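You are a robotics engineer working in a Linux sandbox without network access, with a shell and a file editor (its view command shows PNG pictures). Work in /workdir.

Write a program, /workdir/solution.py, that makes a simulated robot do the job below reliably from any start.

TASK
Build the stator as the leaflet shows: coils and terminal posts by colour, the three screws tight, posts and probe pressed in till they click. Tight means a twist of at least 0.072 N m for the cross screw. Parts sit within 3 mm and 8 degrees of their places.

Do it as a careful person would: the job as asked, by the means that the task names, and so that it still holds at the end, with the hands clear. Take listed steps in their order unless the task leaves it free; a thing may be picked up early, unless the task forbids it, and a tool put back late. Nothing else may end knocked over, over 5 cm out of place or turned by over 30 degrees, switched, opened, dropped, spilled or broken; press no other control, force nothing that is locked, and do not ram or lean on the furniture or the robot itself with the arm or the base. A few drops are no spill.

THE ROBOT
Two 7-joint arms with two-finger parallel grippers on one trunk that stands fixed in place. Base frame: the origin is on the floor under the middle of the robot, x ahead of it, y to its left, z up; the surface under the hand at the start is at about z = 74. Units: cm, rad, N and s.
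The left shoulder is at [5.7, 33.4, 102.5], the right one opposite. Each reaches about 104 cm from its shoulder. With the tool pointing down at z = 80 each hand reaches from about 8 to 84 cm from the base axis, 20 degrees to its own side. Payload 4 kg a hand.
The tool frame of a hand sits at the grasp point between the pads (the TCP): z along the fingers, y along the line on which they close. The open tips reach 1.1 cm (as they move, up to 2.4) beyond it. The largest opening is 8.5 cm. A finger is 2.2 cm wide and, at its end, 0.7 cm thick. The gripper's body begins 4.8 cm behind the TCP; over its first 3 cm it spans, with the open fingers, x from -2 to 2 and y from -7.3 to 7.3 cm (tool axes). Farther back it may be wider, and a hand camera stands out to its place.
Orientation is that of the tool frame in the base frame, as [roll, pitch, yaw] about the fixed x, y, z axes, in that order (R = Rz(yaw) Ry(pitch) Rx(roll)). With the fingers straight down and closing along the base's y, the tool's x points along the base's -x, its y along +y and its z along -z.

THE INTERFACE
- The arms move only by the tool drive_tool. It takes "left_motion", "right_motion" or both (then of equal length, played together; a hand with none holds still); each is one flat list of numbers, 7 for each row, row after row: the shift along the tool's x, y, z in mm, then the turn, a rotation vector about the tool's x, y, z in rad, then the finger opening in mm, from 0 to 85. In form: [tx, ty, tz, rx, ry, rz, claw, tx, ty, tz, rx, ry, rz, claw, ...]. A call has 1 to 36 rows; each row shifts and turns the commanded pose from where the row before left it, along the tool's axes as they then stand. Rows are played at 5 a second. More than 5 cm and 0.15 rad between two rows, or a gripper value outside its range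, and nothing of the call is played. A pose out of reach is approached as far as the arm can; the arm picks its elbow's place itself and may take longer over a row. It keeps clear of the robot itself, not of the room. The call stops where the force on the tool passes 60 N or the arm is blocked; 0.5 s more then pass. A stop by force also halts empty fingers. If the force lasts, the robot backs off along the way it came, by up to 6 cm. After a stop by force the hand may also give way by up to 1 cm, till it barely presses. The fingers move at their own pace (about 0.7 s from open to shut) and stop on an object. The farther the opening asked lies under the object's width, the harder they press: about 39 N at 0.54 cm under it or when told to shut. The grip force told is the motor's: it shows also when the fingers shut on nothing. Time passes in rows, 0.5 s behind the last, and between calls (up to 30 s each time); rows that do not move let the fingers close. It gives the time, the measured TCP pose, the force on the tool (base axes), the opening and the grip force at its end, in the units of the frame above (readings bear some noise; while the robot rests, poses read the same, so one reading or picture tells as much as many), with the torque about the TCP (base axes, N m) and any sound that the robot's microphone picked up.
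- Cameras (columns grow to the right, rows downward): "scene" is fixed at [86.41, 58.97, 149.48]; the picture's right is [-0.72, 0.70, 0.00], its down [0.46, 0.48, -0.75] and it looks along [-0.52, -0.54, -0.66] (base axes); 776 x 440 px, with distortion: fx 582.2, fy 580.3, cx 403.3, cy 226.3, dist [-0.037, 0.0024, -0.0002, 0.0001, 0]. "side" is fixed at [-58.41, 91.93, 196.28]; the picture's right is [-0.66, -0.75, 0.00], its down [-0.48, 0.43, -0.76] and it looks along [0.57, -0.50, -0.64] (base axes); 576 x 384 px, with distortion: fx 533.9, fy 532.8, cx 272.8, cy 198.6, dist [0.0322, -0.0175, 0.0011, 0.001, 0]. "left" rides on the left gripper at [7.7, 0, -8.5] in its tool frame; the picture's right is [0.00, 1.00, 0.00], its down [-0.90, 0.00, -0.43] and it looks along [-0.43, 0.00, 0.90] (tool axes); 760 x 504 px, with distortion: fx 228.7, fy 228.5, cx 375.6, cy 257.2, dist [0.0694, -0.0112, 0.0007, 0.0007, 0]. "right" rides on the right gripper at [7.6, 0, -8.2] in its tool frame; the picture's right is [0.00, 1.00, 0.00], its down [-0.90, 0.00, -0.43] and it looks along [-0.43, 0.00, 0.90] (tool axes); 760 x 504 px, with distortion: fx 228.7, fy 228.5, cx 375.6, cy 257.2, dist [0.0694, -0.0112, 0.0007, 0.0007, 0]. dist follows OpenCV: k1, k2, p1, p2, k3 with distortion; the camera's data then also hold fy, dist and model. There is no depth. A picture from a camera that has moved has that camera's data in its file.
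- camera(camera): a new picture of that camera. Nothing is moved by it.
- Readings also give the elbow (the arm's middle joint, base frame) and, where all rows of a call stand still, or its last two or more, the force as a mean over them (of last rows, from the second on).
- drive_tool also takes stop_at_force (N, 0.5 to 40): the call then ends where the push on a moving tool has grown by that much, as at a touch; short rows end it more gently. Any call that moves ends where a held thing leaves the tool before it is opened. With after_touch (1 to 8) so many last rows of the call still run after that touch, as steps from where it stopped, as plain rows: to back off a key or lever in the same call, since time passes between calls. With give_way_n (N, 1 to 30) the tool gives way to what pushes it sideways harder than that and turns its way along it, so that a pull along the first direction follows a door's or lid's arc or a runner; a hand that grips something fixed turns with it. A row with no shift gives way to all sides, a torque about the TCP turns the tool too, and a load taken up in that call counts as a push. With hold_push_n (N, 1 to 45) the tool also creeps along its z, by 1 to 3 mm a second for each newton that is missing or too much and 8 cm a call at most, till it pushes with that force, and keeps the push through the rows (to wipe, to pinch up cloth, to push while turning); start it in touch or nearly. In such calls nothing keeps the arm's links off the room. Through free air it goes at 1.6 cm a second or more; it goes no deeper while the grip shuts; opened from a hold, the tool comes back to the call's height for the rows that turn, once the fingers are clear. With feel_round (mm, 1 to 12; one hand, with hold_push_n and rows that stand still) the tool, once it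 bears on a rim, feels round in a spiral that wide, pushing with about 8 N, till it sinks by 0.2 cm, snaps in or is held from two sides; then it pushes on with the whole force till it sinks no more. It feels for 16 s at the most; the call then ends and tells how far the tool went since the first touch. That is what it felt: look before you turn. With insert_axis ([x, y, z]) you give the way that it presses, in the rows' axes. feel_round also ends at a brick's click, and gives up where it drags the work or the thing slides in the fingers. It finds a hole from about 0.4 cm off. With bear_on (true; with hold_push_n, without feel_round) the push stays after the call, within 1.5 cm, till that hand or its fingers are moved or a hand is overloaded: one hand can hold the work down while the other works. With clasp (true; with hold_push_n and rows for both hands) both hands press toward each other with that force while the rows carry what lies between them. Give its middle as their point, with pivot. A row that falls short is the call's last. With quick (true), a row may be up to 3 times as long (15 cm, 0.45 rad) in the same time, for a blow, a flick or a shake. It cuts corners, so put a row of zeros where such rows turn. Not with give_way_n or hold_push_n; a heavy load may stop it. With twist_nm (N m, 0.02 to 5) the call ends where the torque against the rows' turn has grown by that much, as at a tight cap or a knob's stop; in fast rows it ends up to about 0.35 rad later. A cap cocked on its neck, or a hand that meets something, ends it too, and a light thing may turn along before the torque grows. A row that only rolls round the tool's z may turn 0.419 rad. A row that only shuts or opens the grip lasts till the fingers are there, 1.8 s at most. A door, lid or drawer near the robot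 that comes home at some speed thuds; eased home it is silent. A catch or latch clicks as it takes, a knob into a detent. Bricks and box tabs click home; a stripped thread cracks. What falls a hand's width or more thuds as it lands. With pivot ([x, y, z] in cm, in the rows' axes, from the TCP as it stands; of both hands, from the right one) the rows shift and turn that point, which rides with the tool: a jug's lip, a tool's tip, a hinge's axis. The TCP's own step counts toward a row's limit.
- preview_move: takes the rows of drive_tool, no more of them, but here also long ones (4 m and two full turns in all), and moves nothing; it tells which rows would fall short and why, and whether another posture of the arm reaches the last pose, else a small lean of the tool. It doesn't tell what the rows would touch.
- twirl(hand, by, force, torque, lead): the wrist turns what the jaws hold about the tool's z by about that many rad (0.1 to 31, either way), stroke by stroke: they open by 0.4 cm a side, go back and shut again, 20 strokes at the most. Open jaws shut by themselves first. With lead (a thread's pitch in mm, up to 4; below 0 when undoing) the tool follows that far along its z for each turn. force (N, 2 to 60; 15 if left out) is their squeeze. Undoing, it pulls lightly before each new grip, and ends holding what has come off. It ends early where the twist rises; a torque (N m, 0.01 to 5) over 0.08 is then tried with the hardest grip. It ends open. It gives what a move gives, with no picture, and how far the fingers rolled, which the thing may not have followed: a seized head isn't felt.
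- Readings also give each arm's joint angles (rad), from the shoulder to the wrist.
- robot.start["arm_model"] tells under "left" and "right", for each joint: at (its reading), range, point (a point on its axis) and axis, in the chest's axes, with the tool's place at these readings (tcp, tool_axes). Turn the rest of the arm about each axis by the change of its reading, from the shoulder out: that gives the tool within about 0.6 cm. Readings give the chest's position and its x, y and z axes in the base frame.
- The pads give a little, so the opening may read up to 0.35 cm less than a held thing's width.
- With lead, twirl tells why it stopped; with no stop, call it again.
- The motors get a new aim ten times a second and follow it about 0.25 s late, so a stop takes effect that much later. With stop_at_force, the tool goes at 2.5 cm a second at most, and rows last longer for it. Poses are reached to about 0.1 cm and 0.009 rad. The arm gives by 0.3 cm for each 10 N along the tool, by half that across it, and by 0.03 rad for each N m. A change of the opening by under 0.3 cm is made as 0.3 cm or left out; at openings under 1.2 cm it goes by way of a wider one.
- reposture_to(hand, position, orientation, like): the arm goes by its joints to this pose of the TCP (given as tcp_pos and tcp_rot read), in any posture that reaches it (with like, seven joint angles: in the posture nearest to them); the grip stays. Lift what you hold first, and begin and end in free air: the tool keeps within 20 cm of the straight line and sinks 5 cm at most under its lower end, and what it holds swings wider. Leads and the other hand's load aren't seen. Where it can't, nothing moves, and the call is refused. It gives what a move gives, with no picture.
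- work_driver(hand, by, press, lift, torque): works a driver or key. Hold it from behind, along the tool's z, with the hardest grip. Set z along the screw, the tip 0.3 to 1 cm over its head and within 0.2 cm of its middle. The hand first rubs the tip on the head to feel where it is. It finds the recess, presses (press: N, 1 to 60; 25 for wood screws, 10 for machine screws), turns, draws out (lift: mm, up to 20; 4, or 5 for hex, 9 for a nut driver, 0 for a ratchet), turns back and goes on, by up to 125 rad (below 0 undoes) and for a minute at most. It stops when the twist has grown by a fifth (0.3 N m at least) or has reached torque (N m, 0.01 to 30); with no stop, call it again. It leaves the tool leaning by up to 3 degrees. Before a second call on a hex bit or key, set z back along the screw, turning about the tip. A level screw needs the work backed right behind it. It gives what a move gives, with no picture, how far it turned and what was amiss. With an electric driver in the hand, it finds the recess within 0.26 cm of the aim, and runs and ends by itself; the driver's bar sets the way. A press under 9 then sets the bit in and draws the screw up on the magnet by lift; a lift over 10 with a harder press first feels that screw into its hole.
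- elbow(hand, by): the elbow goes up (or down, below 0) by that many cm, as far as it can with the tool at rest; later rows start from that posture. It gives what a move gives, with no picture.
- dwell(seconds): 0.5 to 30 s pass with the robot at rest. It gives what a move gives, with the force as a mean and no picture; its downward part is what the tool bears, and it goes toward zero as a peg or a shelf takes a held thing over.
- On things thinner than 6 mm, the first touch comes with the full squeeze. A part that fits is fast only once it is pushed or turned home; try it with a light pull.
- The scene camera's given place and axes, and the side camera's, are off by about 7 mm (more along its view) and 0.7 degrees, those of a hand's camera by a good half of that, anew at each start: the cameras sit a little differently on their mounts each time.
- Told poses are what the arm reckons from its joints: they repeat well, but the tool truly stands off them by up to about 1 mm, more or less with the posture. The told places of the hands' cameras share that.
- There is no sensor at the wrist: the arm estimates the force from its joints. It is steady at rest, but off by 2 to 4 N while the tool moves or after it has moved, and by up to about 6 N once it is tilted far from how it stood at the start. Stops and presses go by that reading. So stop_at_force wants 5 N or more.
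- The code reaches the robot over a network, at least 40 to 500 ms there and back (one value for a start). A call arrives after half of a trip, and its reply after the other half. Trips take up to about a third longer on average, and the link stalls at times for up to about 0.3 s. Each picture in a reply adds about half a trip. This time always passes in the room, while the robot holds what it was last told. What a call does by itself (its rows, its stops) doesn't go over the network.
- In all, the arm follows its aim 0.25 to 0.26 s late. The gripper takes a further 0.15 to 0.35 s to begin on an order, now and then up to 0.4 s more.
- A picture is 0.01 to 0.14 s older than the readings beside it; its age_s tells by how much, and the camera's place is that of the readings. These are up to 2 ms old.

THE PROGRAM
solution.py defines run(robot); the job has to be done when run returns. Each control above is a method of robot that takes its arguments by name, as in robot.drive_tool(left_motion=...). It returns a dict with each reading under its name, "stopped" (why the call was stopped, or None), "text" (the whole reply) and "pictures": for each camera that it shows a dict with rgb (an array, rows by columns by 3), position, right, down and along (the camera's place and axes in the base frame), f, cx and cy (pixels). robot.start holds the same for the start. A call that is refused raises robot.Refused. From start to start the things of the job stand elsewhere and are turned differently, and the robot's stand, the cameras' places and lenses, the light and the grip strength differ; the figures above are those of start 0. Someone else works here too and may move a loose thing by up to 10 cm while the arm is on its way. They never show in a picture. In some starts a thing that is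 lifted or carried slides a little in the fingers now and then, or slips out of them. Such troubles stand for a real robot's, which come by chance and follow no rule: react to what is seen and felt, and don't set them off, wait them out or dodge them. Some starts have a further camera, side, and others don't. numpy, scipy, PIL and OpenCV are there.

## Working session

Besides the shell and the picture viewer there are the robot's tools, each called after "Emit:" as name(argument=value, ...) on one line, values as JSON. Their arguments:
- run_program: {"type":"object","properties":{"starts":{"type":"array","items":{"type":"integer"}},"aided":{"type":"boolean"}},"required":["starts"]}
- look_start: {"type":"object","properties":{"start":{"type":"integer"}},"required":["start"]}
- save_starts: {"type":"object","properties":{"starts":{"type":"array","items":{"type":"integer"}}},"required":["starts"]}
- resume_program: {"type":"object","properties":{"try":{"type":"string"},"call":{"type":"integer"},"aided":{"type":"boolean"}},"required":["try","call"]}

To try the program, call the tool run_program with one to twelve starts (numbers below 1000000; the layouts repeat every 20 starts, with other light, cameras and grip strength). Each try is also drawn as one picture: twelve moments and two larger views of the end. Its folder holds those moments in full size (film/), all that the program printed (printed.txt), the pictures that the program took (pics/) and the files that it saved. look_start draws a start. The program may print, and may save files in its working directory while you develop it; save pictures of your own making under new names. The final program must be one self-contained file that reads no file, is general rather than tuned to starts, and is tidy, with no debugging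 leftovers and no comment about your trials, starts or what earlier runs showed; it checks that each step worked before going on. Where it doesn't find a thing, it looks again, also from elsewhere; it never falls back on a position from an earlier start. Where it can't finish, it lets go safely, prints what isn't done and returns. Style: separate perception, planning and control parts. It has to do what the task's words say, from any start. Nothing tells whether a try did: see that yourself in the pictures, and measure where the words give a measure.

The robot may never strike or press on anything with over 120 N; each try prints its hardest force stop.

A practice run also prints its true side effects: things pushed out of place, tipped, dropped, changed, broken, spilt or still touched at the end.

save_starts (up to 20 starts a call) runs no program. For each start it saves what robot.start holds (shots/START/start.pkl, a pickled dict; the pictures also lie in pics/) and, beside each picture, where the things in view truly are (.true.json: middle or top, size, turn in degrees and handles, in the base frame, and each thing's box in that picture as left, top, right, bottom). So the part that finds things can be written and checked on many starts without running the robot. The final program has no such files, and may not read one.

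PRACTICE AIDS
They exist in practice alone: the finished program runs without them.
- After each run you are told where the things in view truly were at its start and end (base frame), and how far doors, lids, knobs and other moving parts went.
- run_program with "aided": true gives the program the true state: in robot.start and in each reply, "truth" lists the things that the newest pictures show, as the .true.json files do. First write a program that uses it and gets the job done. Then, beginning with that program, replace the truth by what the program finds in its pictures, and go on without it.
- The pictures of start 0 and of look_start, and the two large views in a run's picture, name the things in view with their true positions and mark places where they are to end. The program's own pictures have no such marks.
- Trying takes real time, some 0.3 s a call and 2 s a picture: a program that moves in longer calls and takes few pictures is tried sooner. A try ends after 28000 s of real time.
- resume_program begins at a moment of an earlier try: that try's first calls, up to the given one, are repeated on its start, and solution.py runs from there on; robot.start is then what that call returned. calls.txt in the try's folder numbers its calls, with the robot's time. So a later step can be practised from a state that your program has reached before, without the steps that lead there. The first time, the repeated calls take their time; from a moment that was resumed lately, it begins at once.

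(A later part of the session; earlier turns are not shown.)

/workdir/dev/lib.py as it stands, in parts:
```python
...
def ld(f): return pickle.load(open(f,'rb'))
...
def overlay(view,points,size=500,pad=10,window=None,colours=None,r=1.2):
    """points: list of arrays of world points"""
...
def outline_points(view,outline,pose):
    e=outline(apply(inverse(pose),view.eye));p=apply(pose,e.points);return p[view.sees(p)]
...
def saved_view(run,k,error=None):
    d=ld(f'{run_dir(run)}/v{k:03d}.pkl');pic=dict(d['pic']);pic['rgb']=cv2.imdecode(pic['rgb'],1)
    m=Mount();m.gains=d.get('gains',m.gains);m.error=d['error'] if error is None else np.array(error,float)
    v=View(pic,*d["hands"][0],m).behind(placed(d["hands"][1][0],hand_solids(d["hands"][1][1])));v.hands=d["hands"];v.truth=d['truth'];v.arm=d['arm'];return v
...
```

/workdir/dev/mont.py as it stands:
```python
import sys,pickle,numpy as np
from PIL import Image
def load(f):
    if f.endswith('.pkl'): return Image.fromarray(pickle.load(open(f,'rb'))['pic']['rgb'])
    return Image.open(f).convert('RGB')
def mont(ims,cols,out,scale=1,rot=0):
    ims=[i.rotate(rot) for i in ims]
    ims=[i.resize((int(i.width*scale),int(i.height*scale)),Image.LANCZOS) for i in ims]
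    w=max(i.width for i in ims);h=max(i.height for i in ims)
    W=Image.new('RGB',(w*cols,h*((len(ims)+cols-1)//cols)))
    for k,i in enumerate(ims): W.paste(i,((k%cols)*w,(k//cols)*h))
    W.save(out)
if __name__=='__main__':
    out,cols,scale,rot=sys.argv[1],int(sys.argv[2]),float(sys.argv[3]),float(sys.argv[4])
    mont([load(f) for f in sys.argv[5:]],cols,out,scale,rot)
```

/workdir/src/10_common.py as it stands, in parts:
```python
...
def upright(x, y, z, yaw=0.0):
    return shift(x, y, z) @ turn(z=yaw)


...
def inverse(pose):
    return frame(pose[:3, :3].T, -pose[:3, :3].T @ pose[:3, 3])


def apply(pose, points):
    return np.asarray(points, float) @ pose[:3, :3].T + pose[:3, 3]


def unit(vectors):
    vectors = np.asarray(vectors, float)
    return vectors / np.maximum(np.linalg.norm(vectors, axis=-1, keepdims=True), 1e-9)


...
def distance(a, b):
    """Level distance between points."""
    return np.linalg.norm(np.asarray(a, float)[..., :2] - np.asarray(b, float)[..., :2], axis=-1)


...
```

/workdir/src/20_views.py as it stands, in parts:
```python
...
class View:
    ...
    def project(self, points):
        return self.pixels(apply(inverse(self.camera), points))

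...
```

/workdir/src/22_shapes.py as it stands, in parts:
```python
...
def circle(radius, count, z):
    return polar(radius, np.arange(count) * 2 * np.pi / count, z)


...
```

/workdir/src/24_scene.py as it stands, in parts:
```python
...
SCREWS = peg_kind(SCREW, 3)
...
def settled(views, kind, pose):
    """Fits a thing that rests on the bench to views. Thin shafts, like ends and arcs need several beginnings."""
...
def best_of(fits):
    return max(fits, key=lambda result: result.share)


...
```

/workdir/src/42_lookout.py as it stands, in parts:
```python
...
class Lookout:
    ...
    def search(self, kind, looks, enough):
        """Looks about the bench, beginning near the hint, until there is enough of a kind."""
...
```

View /workdir/runs/035_start7/film.png

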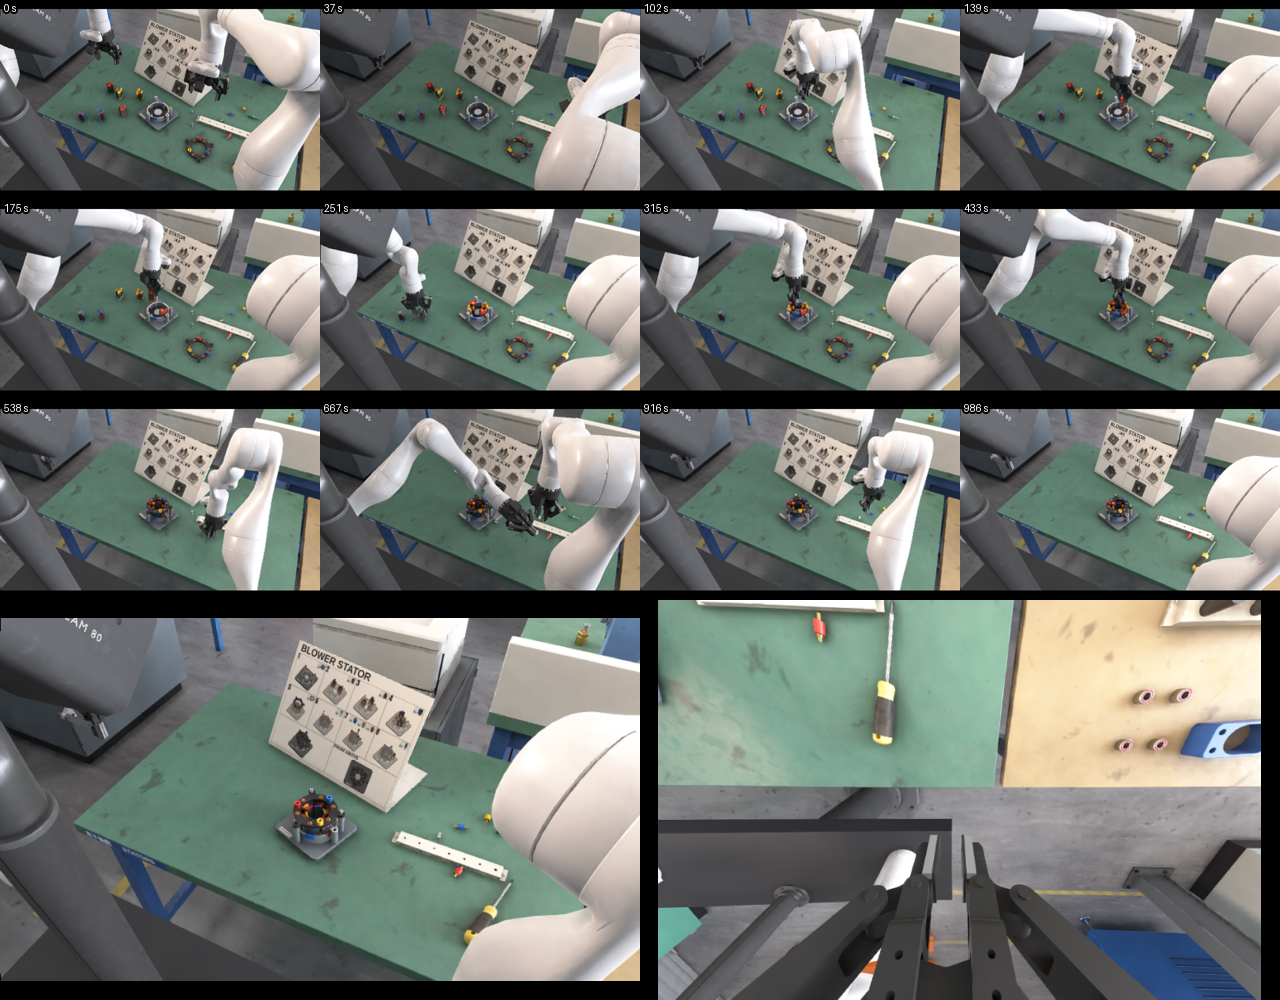

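```bash
cd /workdir; grep -n -v "housing\|CHECKPOINT" runs/035_start7/log.txt | sed -n '/pick ring/,$p' | cut -c1-200 | head -64
```

```text
126:[261 t=444 v46] pick ring left [ 42.39 -15.97  74.  ] 0.93 [0.41 0.   1.88 0.  ]
127:[266 t=452 v46] gripped True -0.07 1.88 [-0.6  1.3  1.7]
128:[269 t=457 v47] in hand ring 0.85 [ 0.03 -0.04 -0.05] [ 0.61 -0.25  0.45]
129:[269 t=457 v47]    truth connection ring [-0.79  0.26  0.96] tilt 0
131:[273 t=465 v47]    drive_tool: stopped in row 12 (left hand): the force on the tool changed by as much as was asked | 
132:[273 t=465 v47] lowered [-0.01 -0.    0.01] [-0.7 -0.2  1.3]
133:[276 t=468 v48] seated 0.86 [-0.01  0.02 -0.04] [-0.14 -0.22  0.33]
134:[276 t=468 v48]    truth connection ring [-0.82  0.25  0.94] tilt 0
136:[280 t=478 v49] pick screw right [ 61.8  -21.07  74.33] 0.86 [0.21 0.02 0.42 1.07]
137:[285 t=487 v49]    drive_tool: stopped in row 10 (right hand): the force on the tool changed by as much as was asked | 
138:[286 t=489 v49] gripped True -0.06 0.4 [0.4 0.  0.8]
139:[287 t=489 v49]    LOST in drive_tool screw [ 61.79 -20.98  82.28] [2.39, 0.0]
140:[287 t=489 v49] SETBACK screw 1 the screw has got away
141:[290 t=498 v50] searched screw [ 68.   -14.    73.99] [(array([52.75, -9.07, 74.33]), np.float64(0.99)), (array([60.19, -6.23, 74.33]), np.float64(0.94)), (array([ 61.8 , -19.97,  74.33]), np.floa
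142:[295 t=506 v52] pick screw right [52.85 -9.14 74.33] 0.94 [0.11 0.03 0.42 1.14]
143:[300 t=515 v52]    drive_tool: stopped in row 10 (right hand): the force on the tool changed by as much as was asked | 
144:[301 t=516 v52] gripped False -0.07 0.0 [ 1.9  0.5 -0.8]
145:[303 t=519 v52] SETBACK screw 1 the screw couldn't be gripped
146:[309 t=527 v54] pick screw right [ 50.43 -19.21  74.33] 0.88 [9.03 2.85 0.42 1.14]
147:[312 t=531 v55] pick screw right [ 50.61 -19.    74.33] 0.89 [0.29 0.02 0.42 1.14]
148:[315 t=538 v55]    drive_tool: stopped in row 10 (right hand): the force on the tool changed by as much as was asked | 
149:[316 t=539 v55] gripped True -0.07 0.4 [ 1.4 -0.5 -0.1]
150:[321 t=551 v56] in hand screw 0.0 [-0. -0.  0.] [-0.  0.  0.]
151:[324 t=557 v56] taker gap 0.87 [-0.6 -0.7  1.8] [ 3.9  1.6 -0.6]
152:[329 t=565 v57] in hand screw 0.74 [-0.18  0.06  0.62] [3.78 0.42 0.  ]
154:[333 t=571 v57]    drive_tool: stopped in row 12 (left hand): the force on the tool changed by as much as was asked | 
155:[333 t=571 v57] inserted [0.04 0.01 0.63] [-0.6  0.9  0.3]
156:[339 t=581 v57] head at screw -0.68 [-0.6  0.4  0.2] 0.72
157:[339 t=581 v57] SETBACK screw 1 the screw has got away
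158:[342 t=584 v58] searched screw [54.    0.   73.99] [(array([60.19, -6.23, 74.33]), np.float64(0.94)), (array([ 62.8 , -20.  ,  74.33]), np.float64(0.92)), (array([51.47, -1.35, 74.33]), np.float64
159:[348 t=596 v60] pick screw right [ 62.26 -18.64  74.33] 0.84 [3.62 3.12 0.42 1.06]
160:[351 t=599 v61] NOT THERE screw [ 62.26 -18.64  74.33]
161:[355 t=615 v62] pick screw left [60.38 -6.09 74.33] 0.89 [0.25 0.01 0.42 1.15]
162:[360 t=624 v62]    drive_tool: stopped in row 11 (left hand): the force on the tool changed by as much as was asked | 
163:[361 t=626 v62] gripped False -0.12 0.0 [-0.2 -0.7  5.2]
164:[363 t=629 v62] SETBACK screw 1 the screw couldn't be gripped
165:[369 t=637 v64] pick screw left [60.42 -5.74 74.33] 0.84 [0.2  0.18 0.42 1.15]
166:[372 t=644 v64]    drive_tool: stopped in row 10 (left hand): the force on the tool changed by as much as was asked | 
167:[373 t=646 v64] gripped True -0.11 0.4 [-0.5  1.1  0.6]
168:[374 t=648 v64]    reposture_to REFUSED it found no way there; nothing moved left [ 0.44  1.1  -0.06  1.5  -1.52  1.35 -0.55]
169:[379 t=667 v65] in hand screw 0.0 [0. 0. 0.] [-0. -0.  0.]
170:[384 t=674 v65] taker gap 0.87 [ 1.2 -0.3 -0.3] [-1.   1.5  3.2]
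171:[389 t=685 v66] in hand screw 0.83 [0.01 0.03 0.01] [ 0.   -0.42 -0.03]
173:[393 t=691 v66] inserted [-0.03 -0.07 -0.22] [-0.8 -3.3  3. ]
174:[399 t=701 v66]    drive_tool: stopped in row 16 (right hand): the force on the tool changed by as much as was asked | 
175:[399 t=701 v66] head at screw -0.08 [ 0.5 -0.9  0.4] 0.71
177:[404 t=712 v67] pick screw right [51.5  -1.43 74.33] 0.98 [0.13 0.05 0.86 0.  ]
178:[407 t=719 v67]    drive_tool: stopped in row 10 (right hand): the force on the tool changed by as much as was asked | 
179:[408 t=721 v67] gripped True -0.08 0.87 [ 1.3 -1.   0.7]
180:[414 t=732 v67]    drive_tool: stopped in row 12 (right hand): the force on the tool changed by as much as was asked | 
181:[414 t=732 v67] put down -0.08 [ 39.96 -10.97  74.25]
182:[419 t=738 v68] pick screw right [ 39.94 -10.98  74.33] 0.86 [0.05 0.02 0.42 1.14]
183:[424 t=746 v68]    drive_tool: stopped in row 10 (right hand): the force on the tool changed by as much as was asked | 
184:[425 t=748 v68] gripped True -0.06 0.4 [ 1.  -0.4 -1.1]
185:[427 t=754 v68]    reposture_to REFUSED it found no way there; nothing moved right [-0.41  1.2  -0.37  1.66 -0.77  1.36  2.68]
186:[428 t=758 v68]    reposture_to REFUSED it found no way there; nothing moved right [-0.41  1.2  -0.37  1.66 -0.77  1.36  2.68]
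187:[433 t=777 v69] in hand screw 0.67 [-0.1  -0.01 -0.04] [-0.22 -0.24  0.05]
188:[438 t=784 v69] taker gap 0.87 [-0.3 -0.3  0.5] [ 3.1  1.3 -1.9]
189:[444 t=794 v70] in hand screw 0.56 [ 0.02 -0.01  0.  ] [-0.08 -0.1   0.  ]
191:[448 t=800 v70]    drive_tool: stopped in row 14 (left hand): the force on the tool changed by as much as was asked | 
192:[448 t=800 v70] inserted [-0.02 -0.08 -0.11] [-0.2  0.6 -0.3]
193:[454 t=810 v70]    drive_tool: stopped in row 15 (left hand): the force on the tool changed by as much as was asked | 
194:[454 t=810 v70] head at screw -0.09 [-0.7  0.8  1.5] 0.71
196:[458 t=818 v71] searched screw [ 68.   -14.    73.99] [(array([ 62.22, -20.17,  74.33]), np.float64(0.78))]
```

```bash
cd /workdir; for s in 0 1 2 5 7 14 16 18 19; do echo "== $s: $(grep -A4 'pick screw ' runs/035_start$s/log.txt | grep 'pick screw \|gripped\|LOST' | sed 's/\[[0-9]* t=[0-9]* //; s/.*pick screw \(.\).*\] [0-9.]* \[[0-9. ]* \(0\.[0-9]*\) *[0-9.]*\]/|\1 w\2/; s/v[0-9]*\] *gripped//; s/\[.* \([-0-9.]*\) *\]/f\1/; s/.*LOST.*/LOST/' | tr '\n' ' ' | sed 's/True/T/g; s/False/FAIL/g')"; done; grep -v "housing\|CHECKPOINT" runs/035_start14/log.txt | sed -n '/pick screwdriver/,/pick blue/p' | sed 's/\[[0-9]* t=//; s/work_driver://' | grep -v "force on the tool changed" | cut -c1-190 | head -75
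```

```text
== 0: |r w0.42  T -0.22 0.41 f-1.8 |r w0.42  T -0.25 0.37 f |r w0.42  T -0.23 0.41 f-1.4 |r w0.86 |r w0.86  FAIL 0.0 0.0 f5.2 v50] SETBACK screw 3 the screw couldn't be gripped |r w0.86 
== 1: |r w0.42  T -0.13 0.36 f0.7 |r w0.42  T -0.15 0.4 f0.2 |l w0.42  T -0.13 0.4 f0.3 |r w0.42  T -0.13 0.36 f-1.2 
== 2: |r w0.42  T -0.09 0.4 f |l w0.42  T -0.13 0.4 f-1.5 |r w0.42  T -0.09 0.4 f1.3 
== 5: |r w0.42  T -0.03 0.4 f0.3 |l w0.42  T -0.15 0.4 f1.1 LOST |r w0.42  T -0.07 0.4 f2.7 |r w0.42  T -0.05 0.4 f2.5 |r w0.86  T -0.07 0.88 f0.7 |r w0.42  T -0.05 0.4 f 
== 7: |r w0.42  T -0.06 0.4 f0.8 LOST |r w0.42  FAIL -0.07 0.0 f-0.8 v52] SETBACK screw 1 the screw couldn't be gripped |r w0.42 |r w0.42  T -0.07 0.4 f-0.1 |r w0.42 |l w0.42  FAIL -0.12 0.0 f5.2 v62] SETBACK screw 1 the screw couldn't be gripped |l w0.42  T -0.11 0.4 f0.6 |r w0.  T -0.08 0.87 f0.7 |r w0.42  T -0.06 0.4 f-1.1 |r w0.42  FAIL -0.08 0.0 f-1.1 v72] SETBACK screw 3 the screw couldn't be gripped |r w0.42  FAIL -0.06 0.0 f-1.3 v74] SETBACK screw 3 the screw couldn't be gripped |r w0.42  FAIL -0.07 0.0 f-0.7 v76] SETBACK screw 3 the screw couldn't be gripped |r w0.42  FAIL -0.08 0.0 f0.6 v78] SETBACK screw 3 the screw couldn't be gripped |r w0.42  FAIL -0.08 0.0 f-0.7 v80] SETBACK screw 3 the screw couldn't be gripped |r w0.42  FAIL -0.07 0.0 f0.5 v82] SETBACK screw 3 the screw couldn't be gripped |r w0.42  FAIL -0.07 0.0 f-1.7 v84] SETBACK screw 3 the screw couldn't be gripped |r w0.42  FAIL -0.06 0.0 f-0.1 v86] SETBACK screw 3 the screw couldn't be gripped 
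== 14: |l w0.42  T -0.19 0.4 f0.9 |l w0.42  T -0.2 0.4 f0.4 |r w0.42  T -0.19 0.36 f1.3 
== 16: |l w0.42  T -0.15 0.41 f1.6 |r w0.42  T -0.23 0.41 f |r w0.42  FAIL -0.22 0.0 f4.2 v56] SETBACK screw 2 the screw couldn't be gripped v58] pick screw right f  T -0.23 0.41 f1.6 
== 18: |r w0.42  T -0.16 0.36 f1.5 |r w0.42  T -0.15 0.36 f2.6 |r w0.42  T -0.15 0.4 f1.3 
== 19: |r w0.42  T -0.28 0.4 f1.6 |l w0.42  T -0.2 0.4 f |r w0.42  T -0.28 0.4 f0.9 |r w0.42  T -0.27 0.4 f0.6 |r w0.42  T -0.27 0.4 f0.6 |l w0.  T -0.17 0.88 f0.8 |r w0.42  T -0.28 0.4 f1.3 |l w0.42 |l w0.42 
564 v48] pick screwdriver left [ 31.46 -44.82  75.75] 0.75 [0.43 0.   3.16 1.4 ]
574 v48] gripped True -0.38 3.04 [0.7 0.5 1.5]
591 v48] put down -0.33 [48.   10.96 75.41]
596 v49] pick screwdriver left [48.54 11.12 75.74] 0.77 [0.57 0.02 3.16 0.08]
606 v49] gripped True -0.26 3.16 [-0.5 -0.8  3.6]
634 v49] taker gap 3.04 [-0.9  0.2 -1.2] [ 1.4 -1.3 -2. ]
648 v50] bit 0.27 0.86 [-0.1   0.81 17.93]
648 v50]    truth cross screwdriver [ 0.19  0.39 -0.12] tilt 89
655 v51] aim [29.74 -4.59 82.86] lean 0.5 [ 0.89  0.21  0.01  1.75  0.01  1.19 -1.41]
655 v51]    truth cross screw [ 0.02  0.04 -0.08] tilt 0
686 v51]     the bit has slid off the head | turned: 0.0
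698 v52] bit 0.04 0.91 [-0.54  0.28 17.98]
698 v52]    truth cross screwdriver [-0.12 -0.33 -0.07] tilt 88
703 v53] aim [29.55 -4.45 82.86] lean 0.1 [ 0.77  0.19 -0.15  1.77  0.03  1.18  1.17]
703 v53]    truth cross screw [ 0.08  0.01 -0.08] tilt 0
716 v53]     the bit has slid off the head | turned: 0.0
727 v54] bit -0.02 0.95 [-0.56  0.22 17.96]
727 v54]    truth cross screwdriver [-0.29 -0.11 -0.02] tilt 87
732 v55] aim [29.61 -4.54 82.94] lean 0.4 [ 0.85  0.19 -0.06  1.77  0.02  1.19  1.18]
732 v55]    truth cross screw [-0.01 -0.04 -0.09] tilt 0
760 v55]     the bit has slid off the head | turned: 0.0
769 v56] bit -0.03 1.0 [-1.54  0.02 17.87]
769 v56]    truth cross screwdriver [-0.34  0.02 -0.08] tilt 87
774 v57] aim [29.75 -4.39 82.88] lean 0.1 [ 0.89  0.22 -0.02  1.74  0.01  1.19  0.67]
774 v57]    truth cross screw [-0.05 -0.04 -0.08] tilt 0
823 v57]     the bit has found no recess | turned: 0.716
824 v57] SETBACK tightening screw 1 the screw doesn't get tight
844 v57] taker gap 3.12 [-2.3 -0.5 -3.3] [ 1.8 -1.6 -0.4]
863 v57] put down -0.12 [47.99  9.03 75.63]
872 v59] pick screwdriver left [48.32  9.09 75.76] 0.72 [0.33 0.   3.16 0.09]
881 v59] gripped True -0.28 3.0 [0.7 0.8 2.6]
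898 v59] taker gap 3.04 [-1.4 -0.5 -0.1] [ 1.3 -1.2 -3.1]
914 v60] bit -0.22 0.85 [ 0.1   0.48 17.39]
914 v60]    truth cross screwdriver [ 0.14  0.39 -0.15] tilt 88
921 v61] aim [29.65 -4.43 82.87] lean 0.2 [ 0.88  0.21  0.01  1.77 -0.01  1.16 -1.4 ]
921 v61]    truth cross screw [-0.06 -0.03 -0.19] tilt 0
979 v61]     None | turned: 5.76
1025 v61]     None | turned: 14.259
1066 v61]     the twist has grown | turned: 10.14
1073 v61]     the twist has grown | turned: 0.087
1086 v62] bit -0.08 0.96 [-0.76  0.03 17.29]
1086 v62]    truth cross screwdriver [-0.28 -0.19 -0.13] tilt 87
1092 v63] aim [ 35.95 -12.17  82.88] lean 0.4 [ 0.57  0.2  -0.05  1.79  0.01  1.16  0.95]
1092 v63]    truth cross screw [ 0.07 -0.02 -0.06] tilt 0
1149 v63]     None | turned: 12.462
1198 v63]     None | turned: 15.848
1247 v63]     the twist has grown | turned: 14.294
1259 v63]     the twist has grown | turned: 0.087
1273 v64] bit -0.21 0.99 [-2.18  0.06 16.95]
1273 v64]    truth cross screwdriver [-0.37  0.03 -0.16] tilt 87
1279 v65] aim [40.25 -2.28 82.92] lean 0.0 [ 0.72  0.41 -0.08  1.49  0.03  1.24  1.29]
1279 v65]    truth cross screw [-0.    0.08 -0.07] tilt 0
1344 v65]     None | turned: 10.873
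1398 v65]     None | turned: 11.397
1451 v65]     the bit has left its recess | turned: 2.985
1461 v66] bit -0.22 0.71 [-3.66  0.16 16.45]
1461 v66]    truth cross screwdriver [ 0.35  0.24 -0.36] tilt 87
1465 v67] aim [40.37 -2.2  82.55] lean 0.4 [ 0.63  0.39 -0.04  1.55  0.02  1.19 -1.71]
1465 v67]    truth cross screw [-0.06  0.05 -0.36] tilt 0
1528 v67]     the bit has found no recess | turned: 0.0
1539 v68] bit 0.24 1.0 [-3.88  0.07 16.64]
1539 v68]    truth cross screwdriver [-0.28 -0.13 -0.15] tilt 87
1544 v69] aim [40.21 -2.22 82.57] lean 0.0 [ 0.77  0.43 -0.07  1.49  0.03  1.23  1.26]
1544 v69]    truth cross screw [ 0.01  0.06 -0.37] tilt 0
1567 v69]     the bit has slid off the head | turned: 0.873
1577 v70] bit 0.05 0.53 [-3.97  0.05 16.67]
1585 v71] bit -0.01 0.8 [-4.    0.05 16.65]
1585 v71]    truth cross screwdriver [ 0.08  0.41 -0.03] tilt 87
1590 v72] aim [40.29 -2.17 82.47] lean 0.2 [ 0.76  0.47  0.14  1.42 -0.07  1.25 -0.62]
1590 v72]    truth cross screw [-0.04  0.02 -0.35] tilt 0
1658 v72]     it turns freely and follows no thread | turned: 10.926
1659 v72] SETBACK tightening screw 3 the screw doesn't get tight
1679 v72] taker gap 3.04 [ 3.   0.2 -3.4] [-2.2 -0.8  0.6]
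1698 v72] put down -0.21 [48.06  9.04 75.54]
1707 v74] pick screwdriver left [48.46  9.34 75.74] 0.66 [0.72 0.07 3.16 0.08]
```

```bash
cd /workdir; for s in 1 2 5 14 18; do echo "== $s"; grep "\] bit \|work_driver\|taker gap 3\|LOST" runs/035_start$s/log.txt | sed 's/\[[0-9]* t=[0-9]* //; s/.*work_driver: /  >/; s/| turned://; s/the bit has //; s/the twist has grown/TW/; s/None//; s/.*taker gap \([0-9.]*\).*/\nGRIP \1/; s/^v/\nv/' | tr -s ' ' | awk '{ if ($0 ~ /^ >/) printf "%s", $0; else if ($0!="") printf "\n%s", $0 } END {print ""}' | cut -c1-170; done; cd dev; python - <<'E'
from lib import *
v=saved_view('/workdir/runs/035_start14',51)
print([t for t in v.truth if 'driver' in t['name'] or 'screw' in t['name']][:4:3])
E
```

```text
== 1

GRIP 3.01
v49] bit 0.6 1.0 [-0.17 -0.53 18.21] >left its recess 2.478
v51] bit -0.03 1.0 [ 0.71 -0.19 18.17] >found no recess 0.0
v53] bit -0.07 0.95 [ 0.73 -0.11 18.1 ] >left its recess 2.723
v55] bit -0.03 1.0 [ 1.04 -0.11 18.05] >found no recess 0.0
GRIP 3.04
GRIP 3.01
v59] bit 0.68 1.0 [-0.17 -0.54 18.24] > 8.063 > 8.954 > 12.741 >TW 7.33 >TW 0.646
v61] bit -0.32 1.0 [-0.89 0.13 17.9 ] > 4.032 > 11.048 > 15.848 >TW 11.362 >TW 0.873
v63] bit -0.43 0.99 [-1.86 0.1 17.4 ] >left its recess 2.251
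v65] bit -0.2 0.87 [-2.96 0.36 17.03] >found no recess 0.0
v67] bit 0.21 1.0 [-2.54 0.06 17.32] > 12.113 > 2.513 >left its recess 0.628
v69] bit -0.94 0.49 [-4.72 0.2 15.85]
v70] bit -0.07 0.3 [-4.94 0.14 15.7 ]
v71] bit -0.1 0.11 [-4.42 0.28 15.77]
v72] bit -0.07 0.07 [-4.35 0.22 15.72]
v73] bit -0.11 0.01 [-4.31 0.47 15.61]
GRIP 3.28
GRIP 3.01
v76] bit 0.7 1.0 [-0.82 -0.64 18.22] >left its recess 0.838
v78] bit 0.01 1.0 [ 0.28 -0.12 18.26] >no touch within 4 cm 0.0
v80] bit -0.03 1.0 [ 0.26 -0.04 18.23] > 13.16 > 13.701 >TW 1.361 >TW 0.0
GRIP 3.01
== 2

GRIP 3.04
v47] bit 0.43 1.0 [-0.29 0.96 17.97] >found no recess 0.0
v49] bit 0.04 0.87 [-1.01 0.19 18.01] > 11.414 > 13.526 > 12.741 >TW 1.763 >TW 0.0
v51] bit -0.15 0.9 [-1.92 0. 17.78] >found no recess 0.0
v53] bit 0.06 0.6 [-1.98 -0.18 17.83]
v54] bit -0.05 1.0 [-2.01 -0.19 17.78] >found no recess 0.0
v56] bit 0.01 0.99 [-2.03 -0.17 17.79] > 12.252 >found no recess 8.954
v58] bit -0.15 1.0 [-2.9 0.09 17.51] >found no recess 0.0
GRIP 3.09
GRIP 3.04
v62] bit 0.07 1.0 [-0.14 0.82 17.63] >slid off the head 0.0
v64] bit 0.01 0.92 [-0.26 0.41 17.66] >left its recess 0.908
v66] bit 0.02 0.99 [-0.51 0.32 17.67] >found no recess 0.0
v68] bit -0.03 0.66 [-1.84 0.22 17.55] >slid off the head 0.908
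GRIP 3.04
GRIP 3.04
v72] bit 0.5 1.0 [-0.3 0.93 18.08] >left its recess 0.768
v74] bit -0.12 1.0 [-2.41 0.12 17.82] >left its recess 0.873
v76] bit -0.3 0.57 [-4.31 0.1 17.12]
v77] bit 0.01 0.67 [-4.29 0.1 17.13] >slid off the head 0.0
v79] bit 0.35 0.62 [-4.55 0.09 17.41]
v80] bit 0.03 0.66 [-4.52 0.07 17.45] >slid off the head 0.367
GRIP 3.0
GRIP 3.04
v84] bit 0.41 1.0 [-0.13 0.91 18.03] >slid off the head 0.0
v86] bit 0.04 0.65 [-1.53 0.35 18.01]
v87] bit 0.0 1.0 [-0.32 0.35 18.08] >left its recess 1.937
v89] bit -0.08 1.0 [-1.15 0.22 17.97] >no touch within 4 cm 0.0
v91] bit 0.03 1.0 [-1.17 0.15 18. ] > 11.03 >TW 9.547 >TW 0.0
v93] bit -0.07 0.7 [-1.5 0.08 17.91] >slid off the head 0.0
v95] bit 0.03 0.96 [-1.34 -0.28 17.94] >slid off the head 2.793
v97] bit -0.07 1.0 [-1.47 0.24 17.86] > 12.828 > 14.259 >TW 11.013 >TW 0.07
GRIP 3.04
== 5

v39] LOST in reposture_to screw [ 50.03 -24.36 101.99] [0.0, 1.6]
GRIP 3.0
v53] bit 0.85 1.0 [-0.71 -0.72 18.39] > 6.493 > 15.848 > 8.43 > 12.758 >TW 2.967 >TW 0.087
v55] bit -0.32 1.0 [-0.84 0.02 18.08] > 14.067 > 14.277 > 5.079 >TW 4.625 >TW 0.0
v57] bit -0.28 0.98 [-2.15 -0.02 17.68] >it turns freely and follows no thread 8.954
v59] bit 0.1 1.0 [-1.52 -0.19 17.85] > 14.067 > 14.259 >TW 10.472 >TW 0.07
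GRIP 3.0
== 14

GRIP 3.04
v50] bit 0.27 0.86 [-0.1 0.81 17.93] >slid off the head 0.0
v52] bit 0.04 0.91 [-0.54 0.28 17.98] >slid off the head 0.0
v54] bit -0.02 0.95 [-0.56 0.22 17.96] >slid off the head 0.0
v56] bit -0.03 1.0 [-1.54 0.02 17.87] >found no recess 0.716
GRIP 3.12
GRIP 3.04
v60] bit -0.22 0.85 [ 0.1 0.48 17.39] > 5.76 > 14.259 >TW 10.14 >TW 0.087
v62] bit -0.08 0.96 [-0.76 0.03 17.29] > 12.462 > 15.848 >TW 14.294 >TW 0.087
v64] bit -0.21 0.99 [-2.18 0.06 16.95] > 10.873 > 11.397 >left its recess 2.985
v66] bit -0.22 0.71 [-3.66 0.16 16.45] >found no recess 0.0
v68] bit 0.24 1.0 [-3.88 0.07 16.64] >slid off the head 0.873
v70] bit 0.05 0.53 [-3.97 0.05 16.67]
v71] bit -0.01 0.8 [-4. 0.05 16.65] >it turns freely and follows no thread 10.926
GRIP 3.04
GRIP 3.0
v75] bit -0.48 0.97 [ 0.69 0.65 17.04] >left its recess 3.421
v77] bit -0.01 0.84 [-0.62 0.12 17.04] >slid off the head 0.0
v79] bit 0.01 0.92 [-0.58 0.07 17.05] >left its recess 0.628
v81] bit -0.06 0.67 [-1.18 0.2 16.96] > 11.729 >it turns freely and follows no thread 6.37
GRIP 3.12
GRIP 3.04
v85] bit -0.23 0.99 [-0.04 0.47 17.39] >slid off the head 1.239
v87] bit -0.04 0.65 [-0.96 0.21 17.32] >found no recess 0.0
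v89] bit 0.0 0.85 [-1.1 0.17 17.31] >left its recess 1.03
v91] bit -0.01 1.0 [-1.18 0.23 17.3 ] >slid off the head 0.349
GRIP 3.08
GRIP 3.0
v95] bit -0.27 0.91 [ 0.05 0.5 17.35] >slid off the head 3.089
v97] bit -0.06 0.93 [-0.92 0.27 17.26] >found no recess 0.0
v99] bit 0.0 1.0 [-0.94 0.14 17.26] >TW 2.199 >TW 0.07
GRIP 3.08
== 18

v35] LOST in drive_tool ring [ 38.69 -29.63 80.17] [1.05, 1.99]
GRIP 3.0
v52] bit 0.47 1.0 [ 0.36 0.62 18.09] >slid off the head 0.0
v54] bit 0.02 0.99 [-0.89 0.24 18.09] >left its recess 0.925
v56] bit -0.03 1.0 [-1.22 0.24 18.04] >slid off the head 0.0
v58] bit 0.02 1.0 [-1.34 0.11 18.06] >left its recess 2.775
GRIP 3.09
GRIP 3.04
v62] bit 0.65 1.0 [-0.06 0.76 18.21]
v62] LOST in reposture_to screwdriver [ 44.11 -18.72 93.71] [4.43, 2.52]
[{'name': 'cross screw', 'centre': [29.6, -4.5, 81.2], 'size': [0.9, 0.9, 2.0], 'yaw': 91.0, 'tilt': 0, 'foot_top_z': [80.2, 82.2]}, {'name': 'cross screwdriver', 'centre': [30.1, -3.7, 94.9], 'size': [20.4, 3.4, 3.1], 'yaw': 81.0, 'tilt': 89, 'foot_top_z': [84.7, 105.2], 'handles': [[30.0, -3.9, 100.6]]}]
```

```bash
cd /workdir/dev; cat > t24.py <<'E'
from lib import *
def nums(s): return np.array([float(x) for x in s.split()])
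ims=[]
for s,ks in ((14,(50,52,54,60,62)),(2,(47,49,84,87,91))):
    d=f'/workdir/runs/035_start{s}'; L=open(d+'/log.txt').read()
    for k in ks:
        tip=nums(re.search(rf'v{k}\] bit .*\[(.*?)\]',L)[1])
        for kk in (k,k+1):
            v=saved_view(d,kk); p=apply(v.tool,tip); uv=v.project(p)
            pts=[p[None]]
            if kk>k:
                t=min((t for t in v.truth if t['name']=='cross screw'),key=lambda t:distance(t['centre'],p)); c=np.array(t['centre']); c[2]=t['foot_top_z'][1]
                pts.append(c+circle(.43,8,0))
            ims.append(overlay(v,pts,250,window=(uv[0]-18,uv[1]-22,uv[0]+18,uv[1]+14),r=1.5))
W=Image.new('RGB',(1250,1000))
for i,im in enumerate(ims): W.paste(im,((i//2)%5*250,(i//10*2+i%2)*250))
W.save('/workdir/tmp/a.png')
E
python t24.py
```

```text
(no output)
```

View /workdir/tmp/a.png

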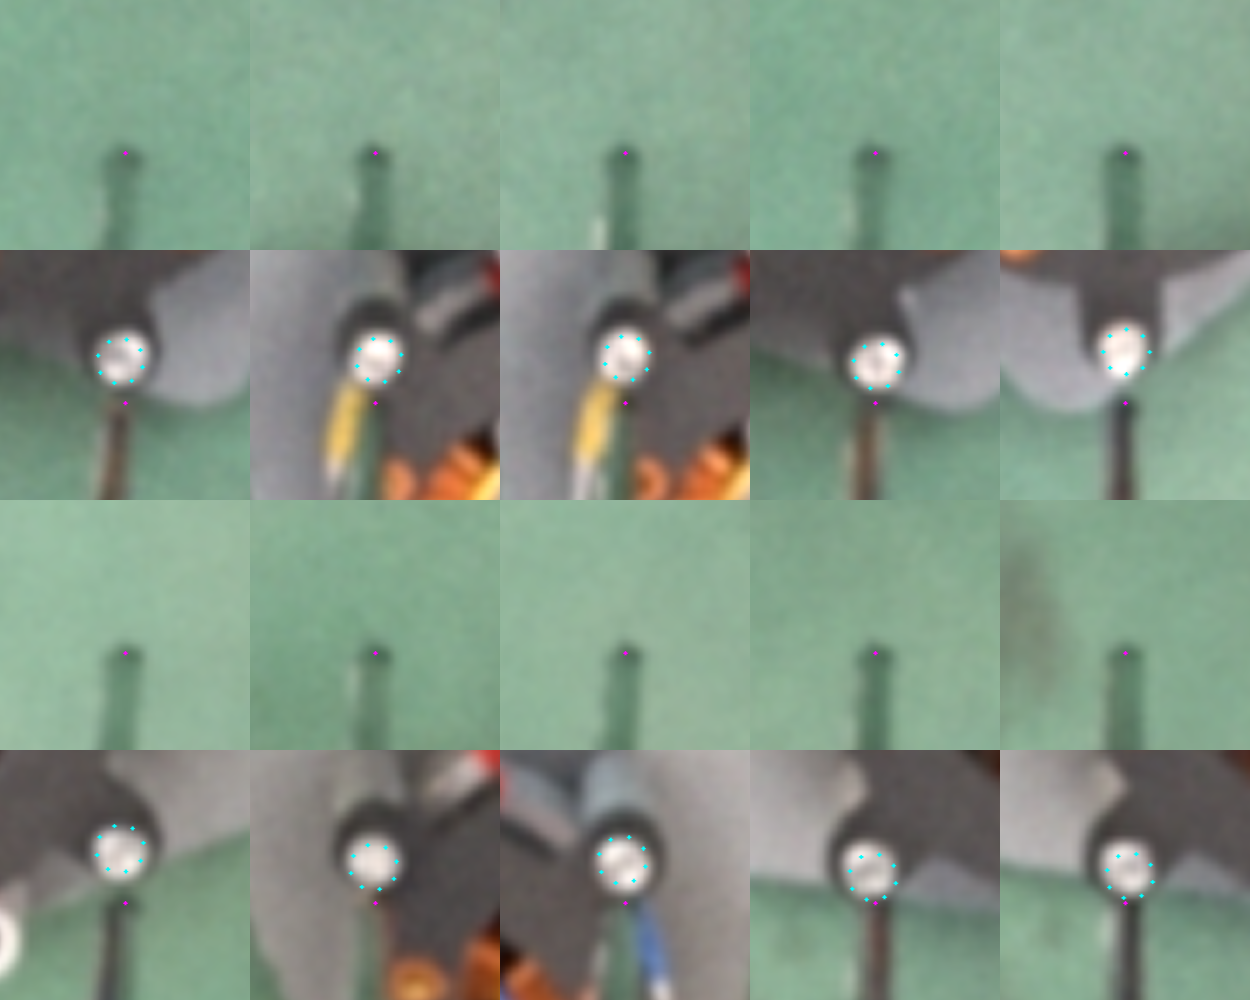

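```bash
cd /workdir/dev; cat > t25.py <<'E'
from lib import *
def nums(s): return np.array([float(x) for x in s.split()])
rows=[]
for s in (1,2,5,14,18):
    d=f'/workdir/runs/035_start{s}'; L=open(d+'/log.txt').read()
    for m in re.finditer(r'v(\d+)\] aim \[(.*?)\].*\n.*truth cross screw \[(.*?)\] tilt (\d+)\n.*work_driver: (.*?) \| turned: ([\d.]+)',L):
        k=int(m[1]); tip=nums(re.search(rf'v{k-1}\] bit .*\[(.*?)\]',L)[1]); ds=nums(m[3])
        dd=ld(f'{d}/v{k:03d}.pkl'); tool=dd['hands'][0][0]
        t=[t for t in dd['truth'] if 'driver' in t['name']]
        if not t or 'handles' not in t[0]: continue
        c,h=np.array(t[0]['centre']),np.array(t[0]['handles'][0]); tt=c+unit(c-h)*10.2
        e=apply(inverse(tool),tt)-tip; e2=e-tool[:3,:3].T@ds
        rows.append([s,k,*tip[:2],*e2[:2],e[2],*apply(inverse(tool),h)[:2],int(m[4]),float(m[6])>4])
R=np.array(rows); np.set_printoptions(precision=2)
for s in (1,2,5,14,18): print(s,R[R[:,0]==s].mean(0)[2:],R[R[:,0]==s].std(0)[4:7])
print('ok',R[R[:,-1]==1].mean(0)[2:],'\nbad',R[R[:,-1]==0].mean(0)[2:])
print(R[R[:,0]==14][:12,1:])
E
python t25.py
```

```text
1 [-0.53 -0.14  0.15  1.04  0.04  0.1   0.01  0.    0.33] [0.13 0.08 0.07]
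2 [-1.5   0.26  0.05 -1.09  0.   -0.09  0.    0.    0.19] [0.3  0.11 0.09]
5 [-1.3  -0.23  0.1   1.04 -0.07 -0.06 -0.    0.    1.  ] [0.1  0.05 0.05]
14 [-1.14  0.25 -0.01 -1.16  0.09 -0.03 -0.    0.    0.24] [0.1  0.1  0.07]
18 [-0.77  0.3  -0.03 -1.2   0.06  0.02  0.03  0.    0.  ] [0.05 0.04 0.04]
ok [-1.31 -0.    0.06 -0.11 -0.01 -0.05 -0.01  0.    1.  ] 
bad [-1.06  0.21  0.04 -0.74  0.05 -0.01  0.01  0.    0.  ]
[[51.   -0.1   0.81 -0.   -1.35  0.14 -0.08  0.02  0.    0.  ]
 [53.   -0.54  0.28  0.   -1.23  0.09 -0.11  0.04  0.    0.  ]
 [55.   -0.56  0.22 -0.15 -1.19  0.01 -0.03  0.06  0.    0.  ]
 [57.   -1.54  0.02  0.11 -1.1   0.13 -0.1   0.01  0.    0.  ]
 [61.    0.1   0.48  0.09 -1.36  0.13 -0.08 -0.05  0.    1.  ]
 [63.   -0.76  0.03 -0.03 -1.19  0.06 -0.04  0.05  0.    1.  ]
 [65.   -2.18  0.06 -0.15 -1.3   0.17 -0.06  0.05  0.    1.  ]
 [67.   -3.66  0.16 -0.22 -1.21  0.27  0.01  0.    0.    0.  ]
 [69.   -3.88  0.07 -0.1  -1.12  0.14  0.01 -0.03  0.    0.  ]
 [72.   -4.    0.05  0.1  -1.09  0.    0.04  0.03  0.    1.  ]
 [76.    0.69  0.65  0.01 -1.12  0.08 -0.16 -0.05  0.    0.  ]
 [78.   -0.62  0.12  0.09 -1.07 -0.   -0.06 -0.05  0.    0.  ]]
```

```bash
cd /workdir; f(){ grep -v "CHECKPOINT" runs/035_start$1/log.txt | grep -v "force on the tool changed" | sed 's/work_driver://' | grep -B$3 -A$4 -m1 "$2" | cut -c1-200; echo; }; f 6 SETBACK 9 5; f 5 "SETBACK red post" 9 2; f 18 "LOST in reposture_to screwdriver" 5 2; f 2 "SETBACK probe" 14 16
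```

```text
[99 t=227 v24] pick yellow coil left [54.29 23.72 77.04] 0.95 [0.07 0.01 2.77 0.  ]
[104 t=235 v24] gripped True -0.07 2.75 [ 0.4 -0.1 -1.5]
[108 t=245 v25] in hand yellow coil 0.89 [-0.01 -0.02  0.02] [-0.6   0.18 -0.16]
[108 t=245 v25]    truth yellow stator coil [-0.09  0.14  0.08] tilt 0
[108 t=245 v25] housing [-0.04 -0.01 -0.05] None
[111 t=250 v25] entered [-0.    0.01  1.75] [-0.3 -0.3 -1.9]
[113 t=253 v25] lowered [-0.01  0.01 -0.02] [-2.5  0.2  1.8]
[116 t=256 v26] seated 0.82 [ 0.06  0.24 -0.37] [-3.91 -0.35  1.14]
[116 t=256 v26]    truth yellow stator coil [-0.05  0.03  0.03] tilt 0
[117 t=257 v26] SETBACK yellow coil 2 the left arm finds no way
[122 t=264 v28] SETBACK yellow coil 2 no hand can get at the yellow coil
[127 t=269 v30] SETBACK yellow coil 2 no hand can get at the yellow coil
[132 t=273 v32] SETBACK yellow coil 2 no hand can get at the yellow coil
[137 t=278 v34] SETBACK yellow coil 2 no hand can get at the yellow coil
[142 t=282 v36] SETBACK yellow coil 2 no hand can get at the yellow coil

[515 t=1663 v66]    truth red terminal post [ 0.09 -0.11  0.06] tilt 0
[520 t=1669 v66] taker gap 1.4 [ 1.3 -1.5 -0.2] [-2.6  1.1  3.2]
[525 t=1680 v67] in hand red post 0.77 [-0.3   0.04  0.36] [ 0.08 -0.19  0.18]
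[525 t=1680 v67]    truth red terminal post [ 0.35 -0.    0.47] tilt 0
[525 t=1680 v67] housing [0.02 0.04 0.03] [-0.03  0.01]
[529 t=1686 v67] inserted [-0.    0.03  0.48] [0.3 0.9 1.2]
[530 t=1687 v67]    drive_tool: None | heard: thud
[531 t=1688 v67]    drive_tool: None | heard: thud, thud, thud
[537 t=1697 v67] head at red post -0.79 [0.7 0.9 1.4] 0.71
[537 t=1697 v67] SETBACK red post the red post has got away
[540 t=1700 v68] searched red post [ 54.   -14.    73.98] []
[543 t=1710 v69] searched red post [68.    0.   73.98] []

[431 t=1000 v61] pick screwdriver left [45.47 13.09 75.72] 0.73 [0.53 0.04 3.16 0.13]
[437 t=1012 v61] gripped True -0.26 3.19 [ 0.7 -0.4  2.9]
[448 t=1035 v61] taker gap 3.04 [0.6 3.3 2.2] [ 1.7 -6.9 -4.9]
[456 t=1051 v62] bit 0.65 1.0 [-0.06  0.76 18.21]
[456 t=1051 v62]    truth cross screwdriver [-0.03  0.33 -0.11] tilt 89
[457 t=1051 v62]    LOST in reposture_to screwdriver [ 44.11 -18.72  93.71] [4.43, 2.52]
[457 t=1051 v62] SETBACK tightening screw 1 the screwdriver has got away
[458 t=1055 v62]    drive_tool: None | heard: thud, thud

[943 t=3219 v115] in hand probe 0.86 [-0.3  -0.1   0.09] [-0.15  0.64  0.09]
[943 t=3219 v115]    truth temperature probe [ 0.03 -0.19 -0.17] tilt 1
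[947 t=3226 v115] taker gap 1.28 [ 0.5 -0.3 -0.9] [-0.4  3.2 -0.8]
[953 t=3238 v116] in hand probe 0.6 [-0.21 -0.07  0.24] [-19.48   0.53  -0.15]
[953 t=3238 v116]    truth temperature probe [-0.18 -0.23  0.06] tilt 1
[953 t=3238 v116] housing [-0.   -0.01 -0.04] [-0.06 -0.04]
[957 t=3246 v116] inserted [-0.03  0.06  2.22] [1.3 3.5 1.6]
[958 t=3263 v116]    drive_tool: stopped in row 3 (left hand): it sank and bears again, or is held from two sides | the left tool went since the first touch: [0.27, -0.55, -1.79]
[958 t=3263 v116] felt [ 0.3  -0.48  0.43] [ 1.3  2.9 -0.4]
[966 t=3278 v116] head at probe 0.92 [0.3 2.8 0.4] 0.76
[967 t=3281 v116] pushed 20 [ 0.06 -0.02 -3.91] [-2.8  4.3 19.6]
[968 t=3284 v116] pushed 28 [ 0.   -0.01 -0.01] [ 0.8  4.5 27.7]
[969 t=3288 v116] pushed 36 [0. 0. 0.] [ 0.3  3.2 36.8]
[970 t=3291 v116] pushed 45 [0. 0. 0.] [ 2.   3.3 44.4]
[971 t=3292 v116] SETBACK probe the probe didn't click
[980 t=3310 v117] head at probe -0.6 [ 1.   3.2 -0.7] 0.72
[980 t=3310 v117] SETBACK probe the probe has got away
[983 t=3318 v118] searched probe [68.   14.   74.01] [(array([64.76, 18.45, 74.71]), np.float64(0.82))]
[989 t=3331 v120] pick probe left [64.46 18.02 74.7 ] 0.61 [0.74 0.3  1.24 0.  ]
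[995 t=3344 v120] gripped True -0.16 1.28 [1.7 4.  0. ]
[1002 t=3361 v120] put down -0.15 [40.02 -5.03 74.55]
[1008 t=3376 v121] pick probe right [40.19 -5.08 74.7 ] 0.91 [0.21 0.   0.56 0.7 ]
[1012 t=3386 v121] gripped True -0.09 0.57 [-3.1  1.4 -0.4]
[1018 t=3407 v122] in hand probe 0.78 [-0.07  0.01 -0.01] [-0.09 -0.    0.02]
[1018 t=3407 v122]    truth temperature probe [ 0.02  0.   -0.04] tilt 2
[1021 t=3413 v122] taker gap 1.24 [2.8 4.9 1.6] [-1.8  0.8 -1.9]
[1027 t=3427 v123] in hand probe 0.7 [-0.01 -0.01  0.16] [ 0.01  1.19 -0.05]
[1027 t=3427 v123]    truth temperature probe [ 0.09 -0.05 -0.02] tilt 2
[1027 t=3427 v123] housing [-0.02  0.    0.05] [-0.08 -0.04]
[1030 t=3434 v123] inserted [-0.01 -0.01  1.6 ] [0.7 3.4 1.4]
[1038 t=3448 v123] head at probe 1.58 [-0.1  3.3  0.5] 0.71
```

```bash
cd /workdir/dev; cat > t26.py <<'E'
from lib import *
def nums(s): return np.array([float(x) for x in s.split()])
ims=[]
for s,k in ((7,49),(7,52),(7,62),(7,64),(7,72),(7,74),(16,56),(0,47),(0,50),(0,52),(19,65),(19,72)):
    d=f'/workdir/runs/035_start{s}'; L=open(d+'/log.txt').read()
    m=re.findall(rf'v(\d+)\] pick screw \w+ \[(.*?)\]',L); kk,p=min(m,key=lambda a:abs(int(a[0])-k)); p=nums(p); kk=int(kk)
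    v=saved_view(d,kk); uv=v.project(p)
    t=[t for t in v.truth or [] if t['name']=='cross screw' and distance(t['centre'],p)<3]
    f=[th for th in [settled([v],SCREWS,upright(*p[:2],p[2]-.33,y)@SCREWS.rest) for y in np.arange(8)*np.pi/4]]; f=best_of(f)
    print(s,kk,p,[(x['centre'],x['tilt'],x['size']) for x in t],round(f.share,2))
    ims.append(overlay(v,[outline_points(v,SCREWS.outline,f.pose)],250,window=(uv[0]-30,uv[1]-30,uv[0]+30,uv[1]+30),r=1))
W=Image.new('RGB',(1000,750))
for i,im in enumerate(ims): W.paste(im,(i%4*250,i//4*250))
W.save('/workdir/tmp/a.png')
E
python t26.py
```

```text
7 49 [ 61.8  -21.07  74.33] [([61.9, -20.9, 74.3], 81, [0.9, 0.9, 2.0])] 0.71
7 52 [52.85 -9.14 74.33] [] 0.86
7 62 [60.38 -6.09 74.33] [] 0.82
7 64 [60.42 -5.74 74.33] [] 0.68
7 72 [ 62.27 -20.17  74.33] [] 0.55
7 74 [ 62.26 -20.17  74.33] [] 0.55
16 56 [ 62.93 -25.03  74.48] [([63.0, -25.0, 74.3], 81, [0.9, 0.9, 2.0])] 0.56
0 47 [35.46 -5.96 74.45] [([35.4, -6.0, 74.3], 81, [0.9, 0.9, 2.0])] 0.73
0 50 [35.35 -5.93 74.45] [([35.4, -6.0, 74.3], 81, [0.9, 0.9, 2.0])] 0.45
0 52 [36.11 -5.52 74.45] [([35.7, -5.4, 74.3], 81, [0.9, 0.9, 2.0])] 0.46
19 66 [63.29 -2.5  74.52] [] 0.63
19 67 [38.03 -5.11 74.53] [([38.0, -5.1, 74.3], 81, [0.9, 0.9, 2.0])] 0.56
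```

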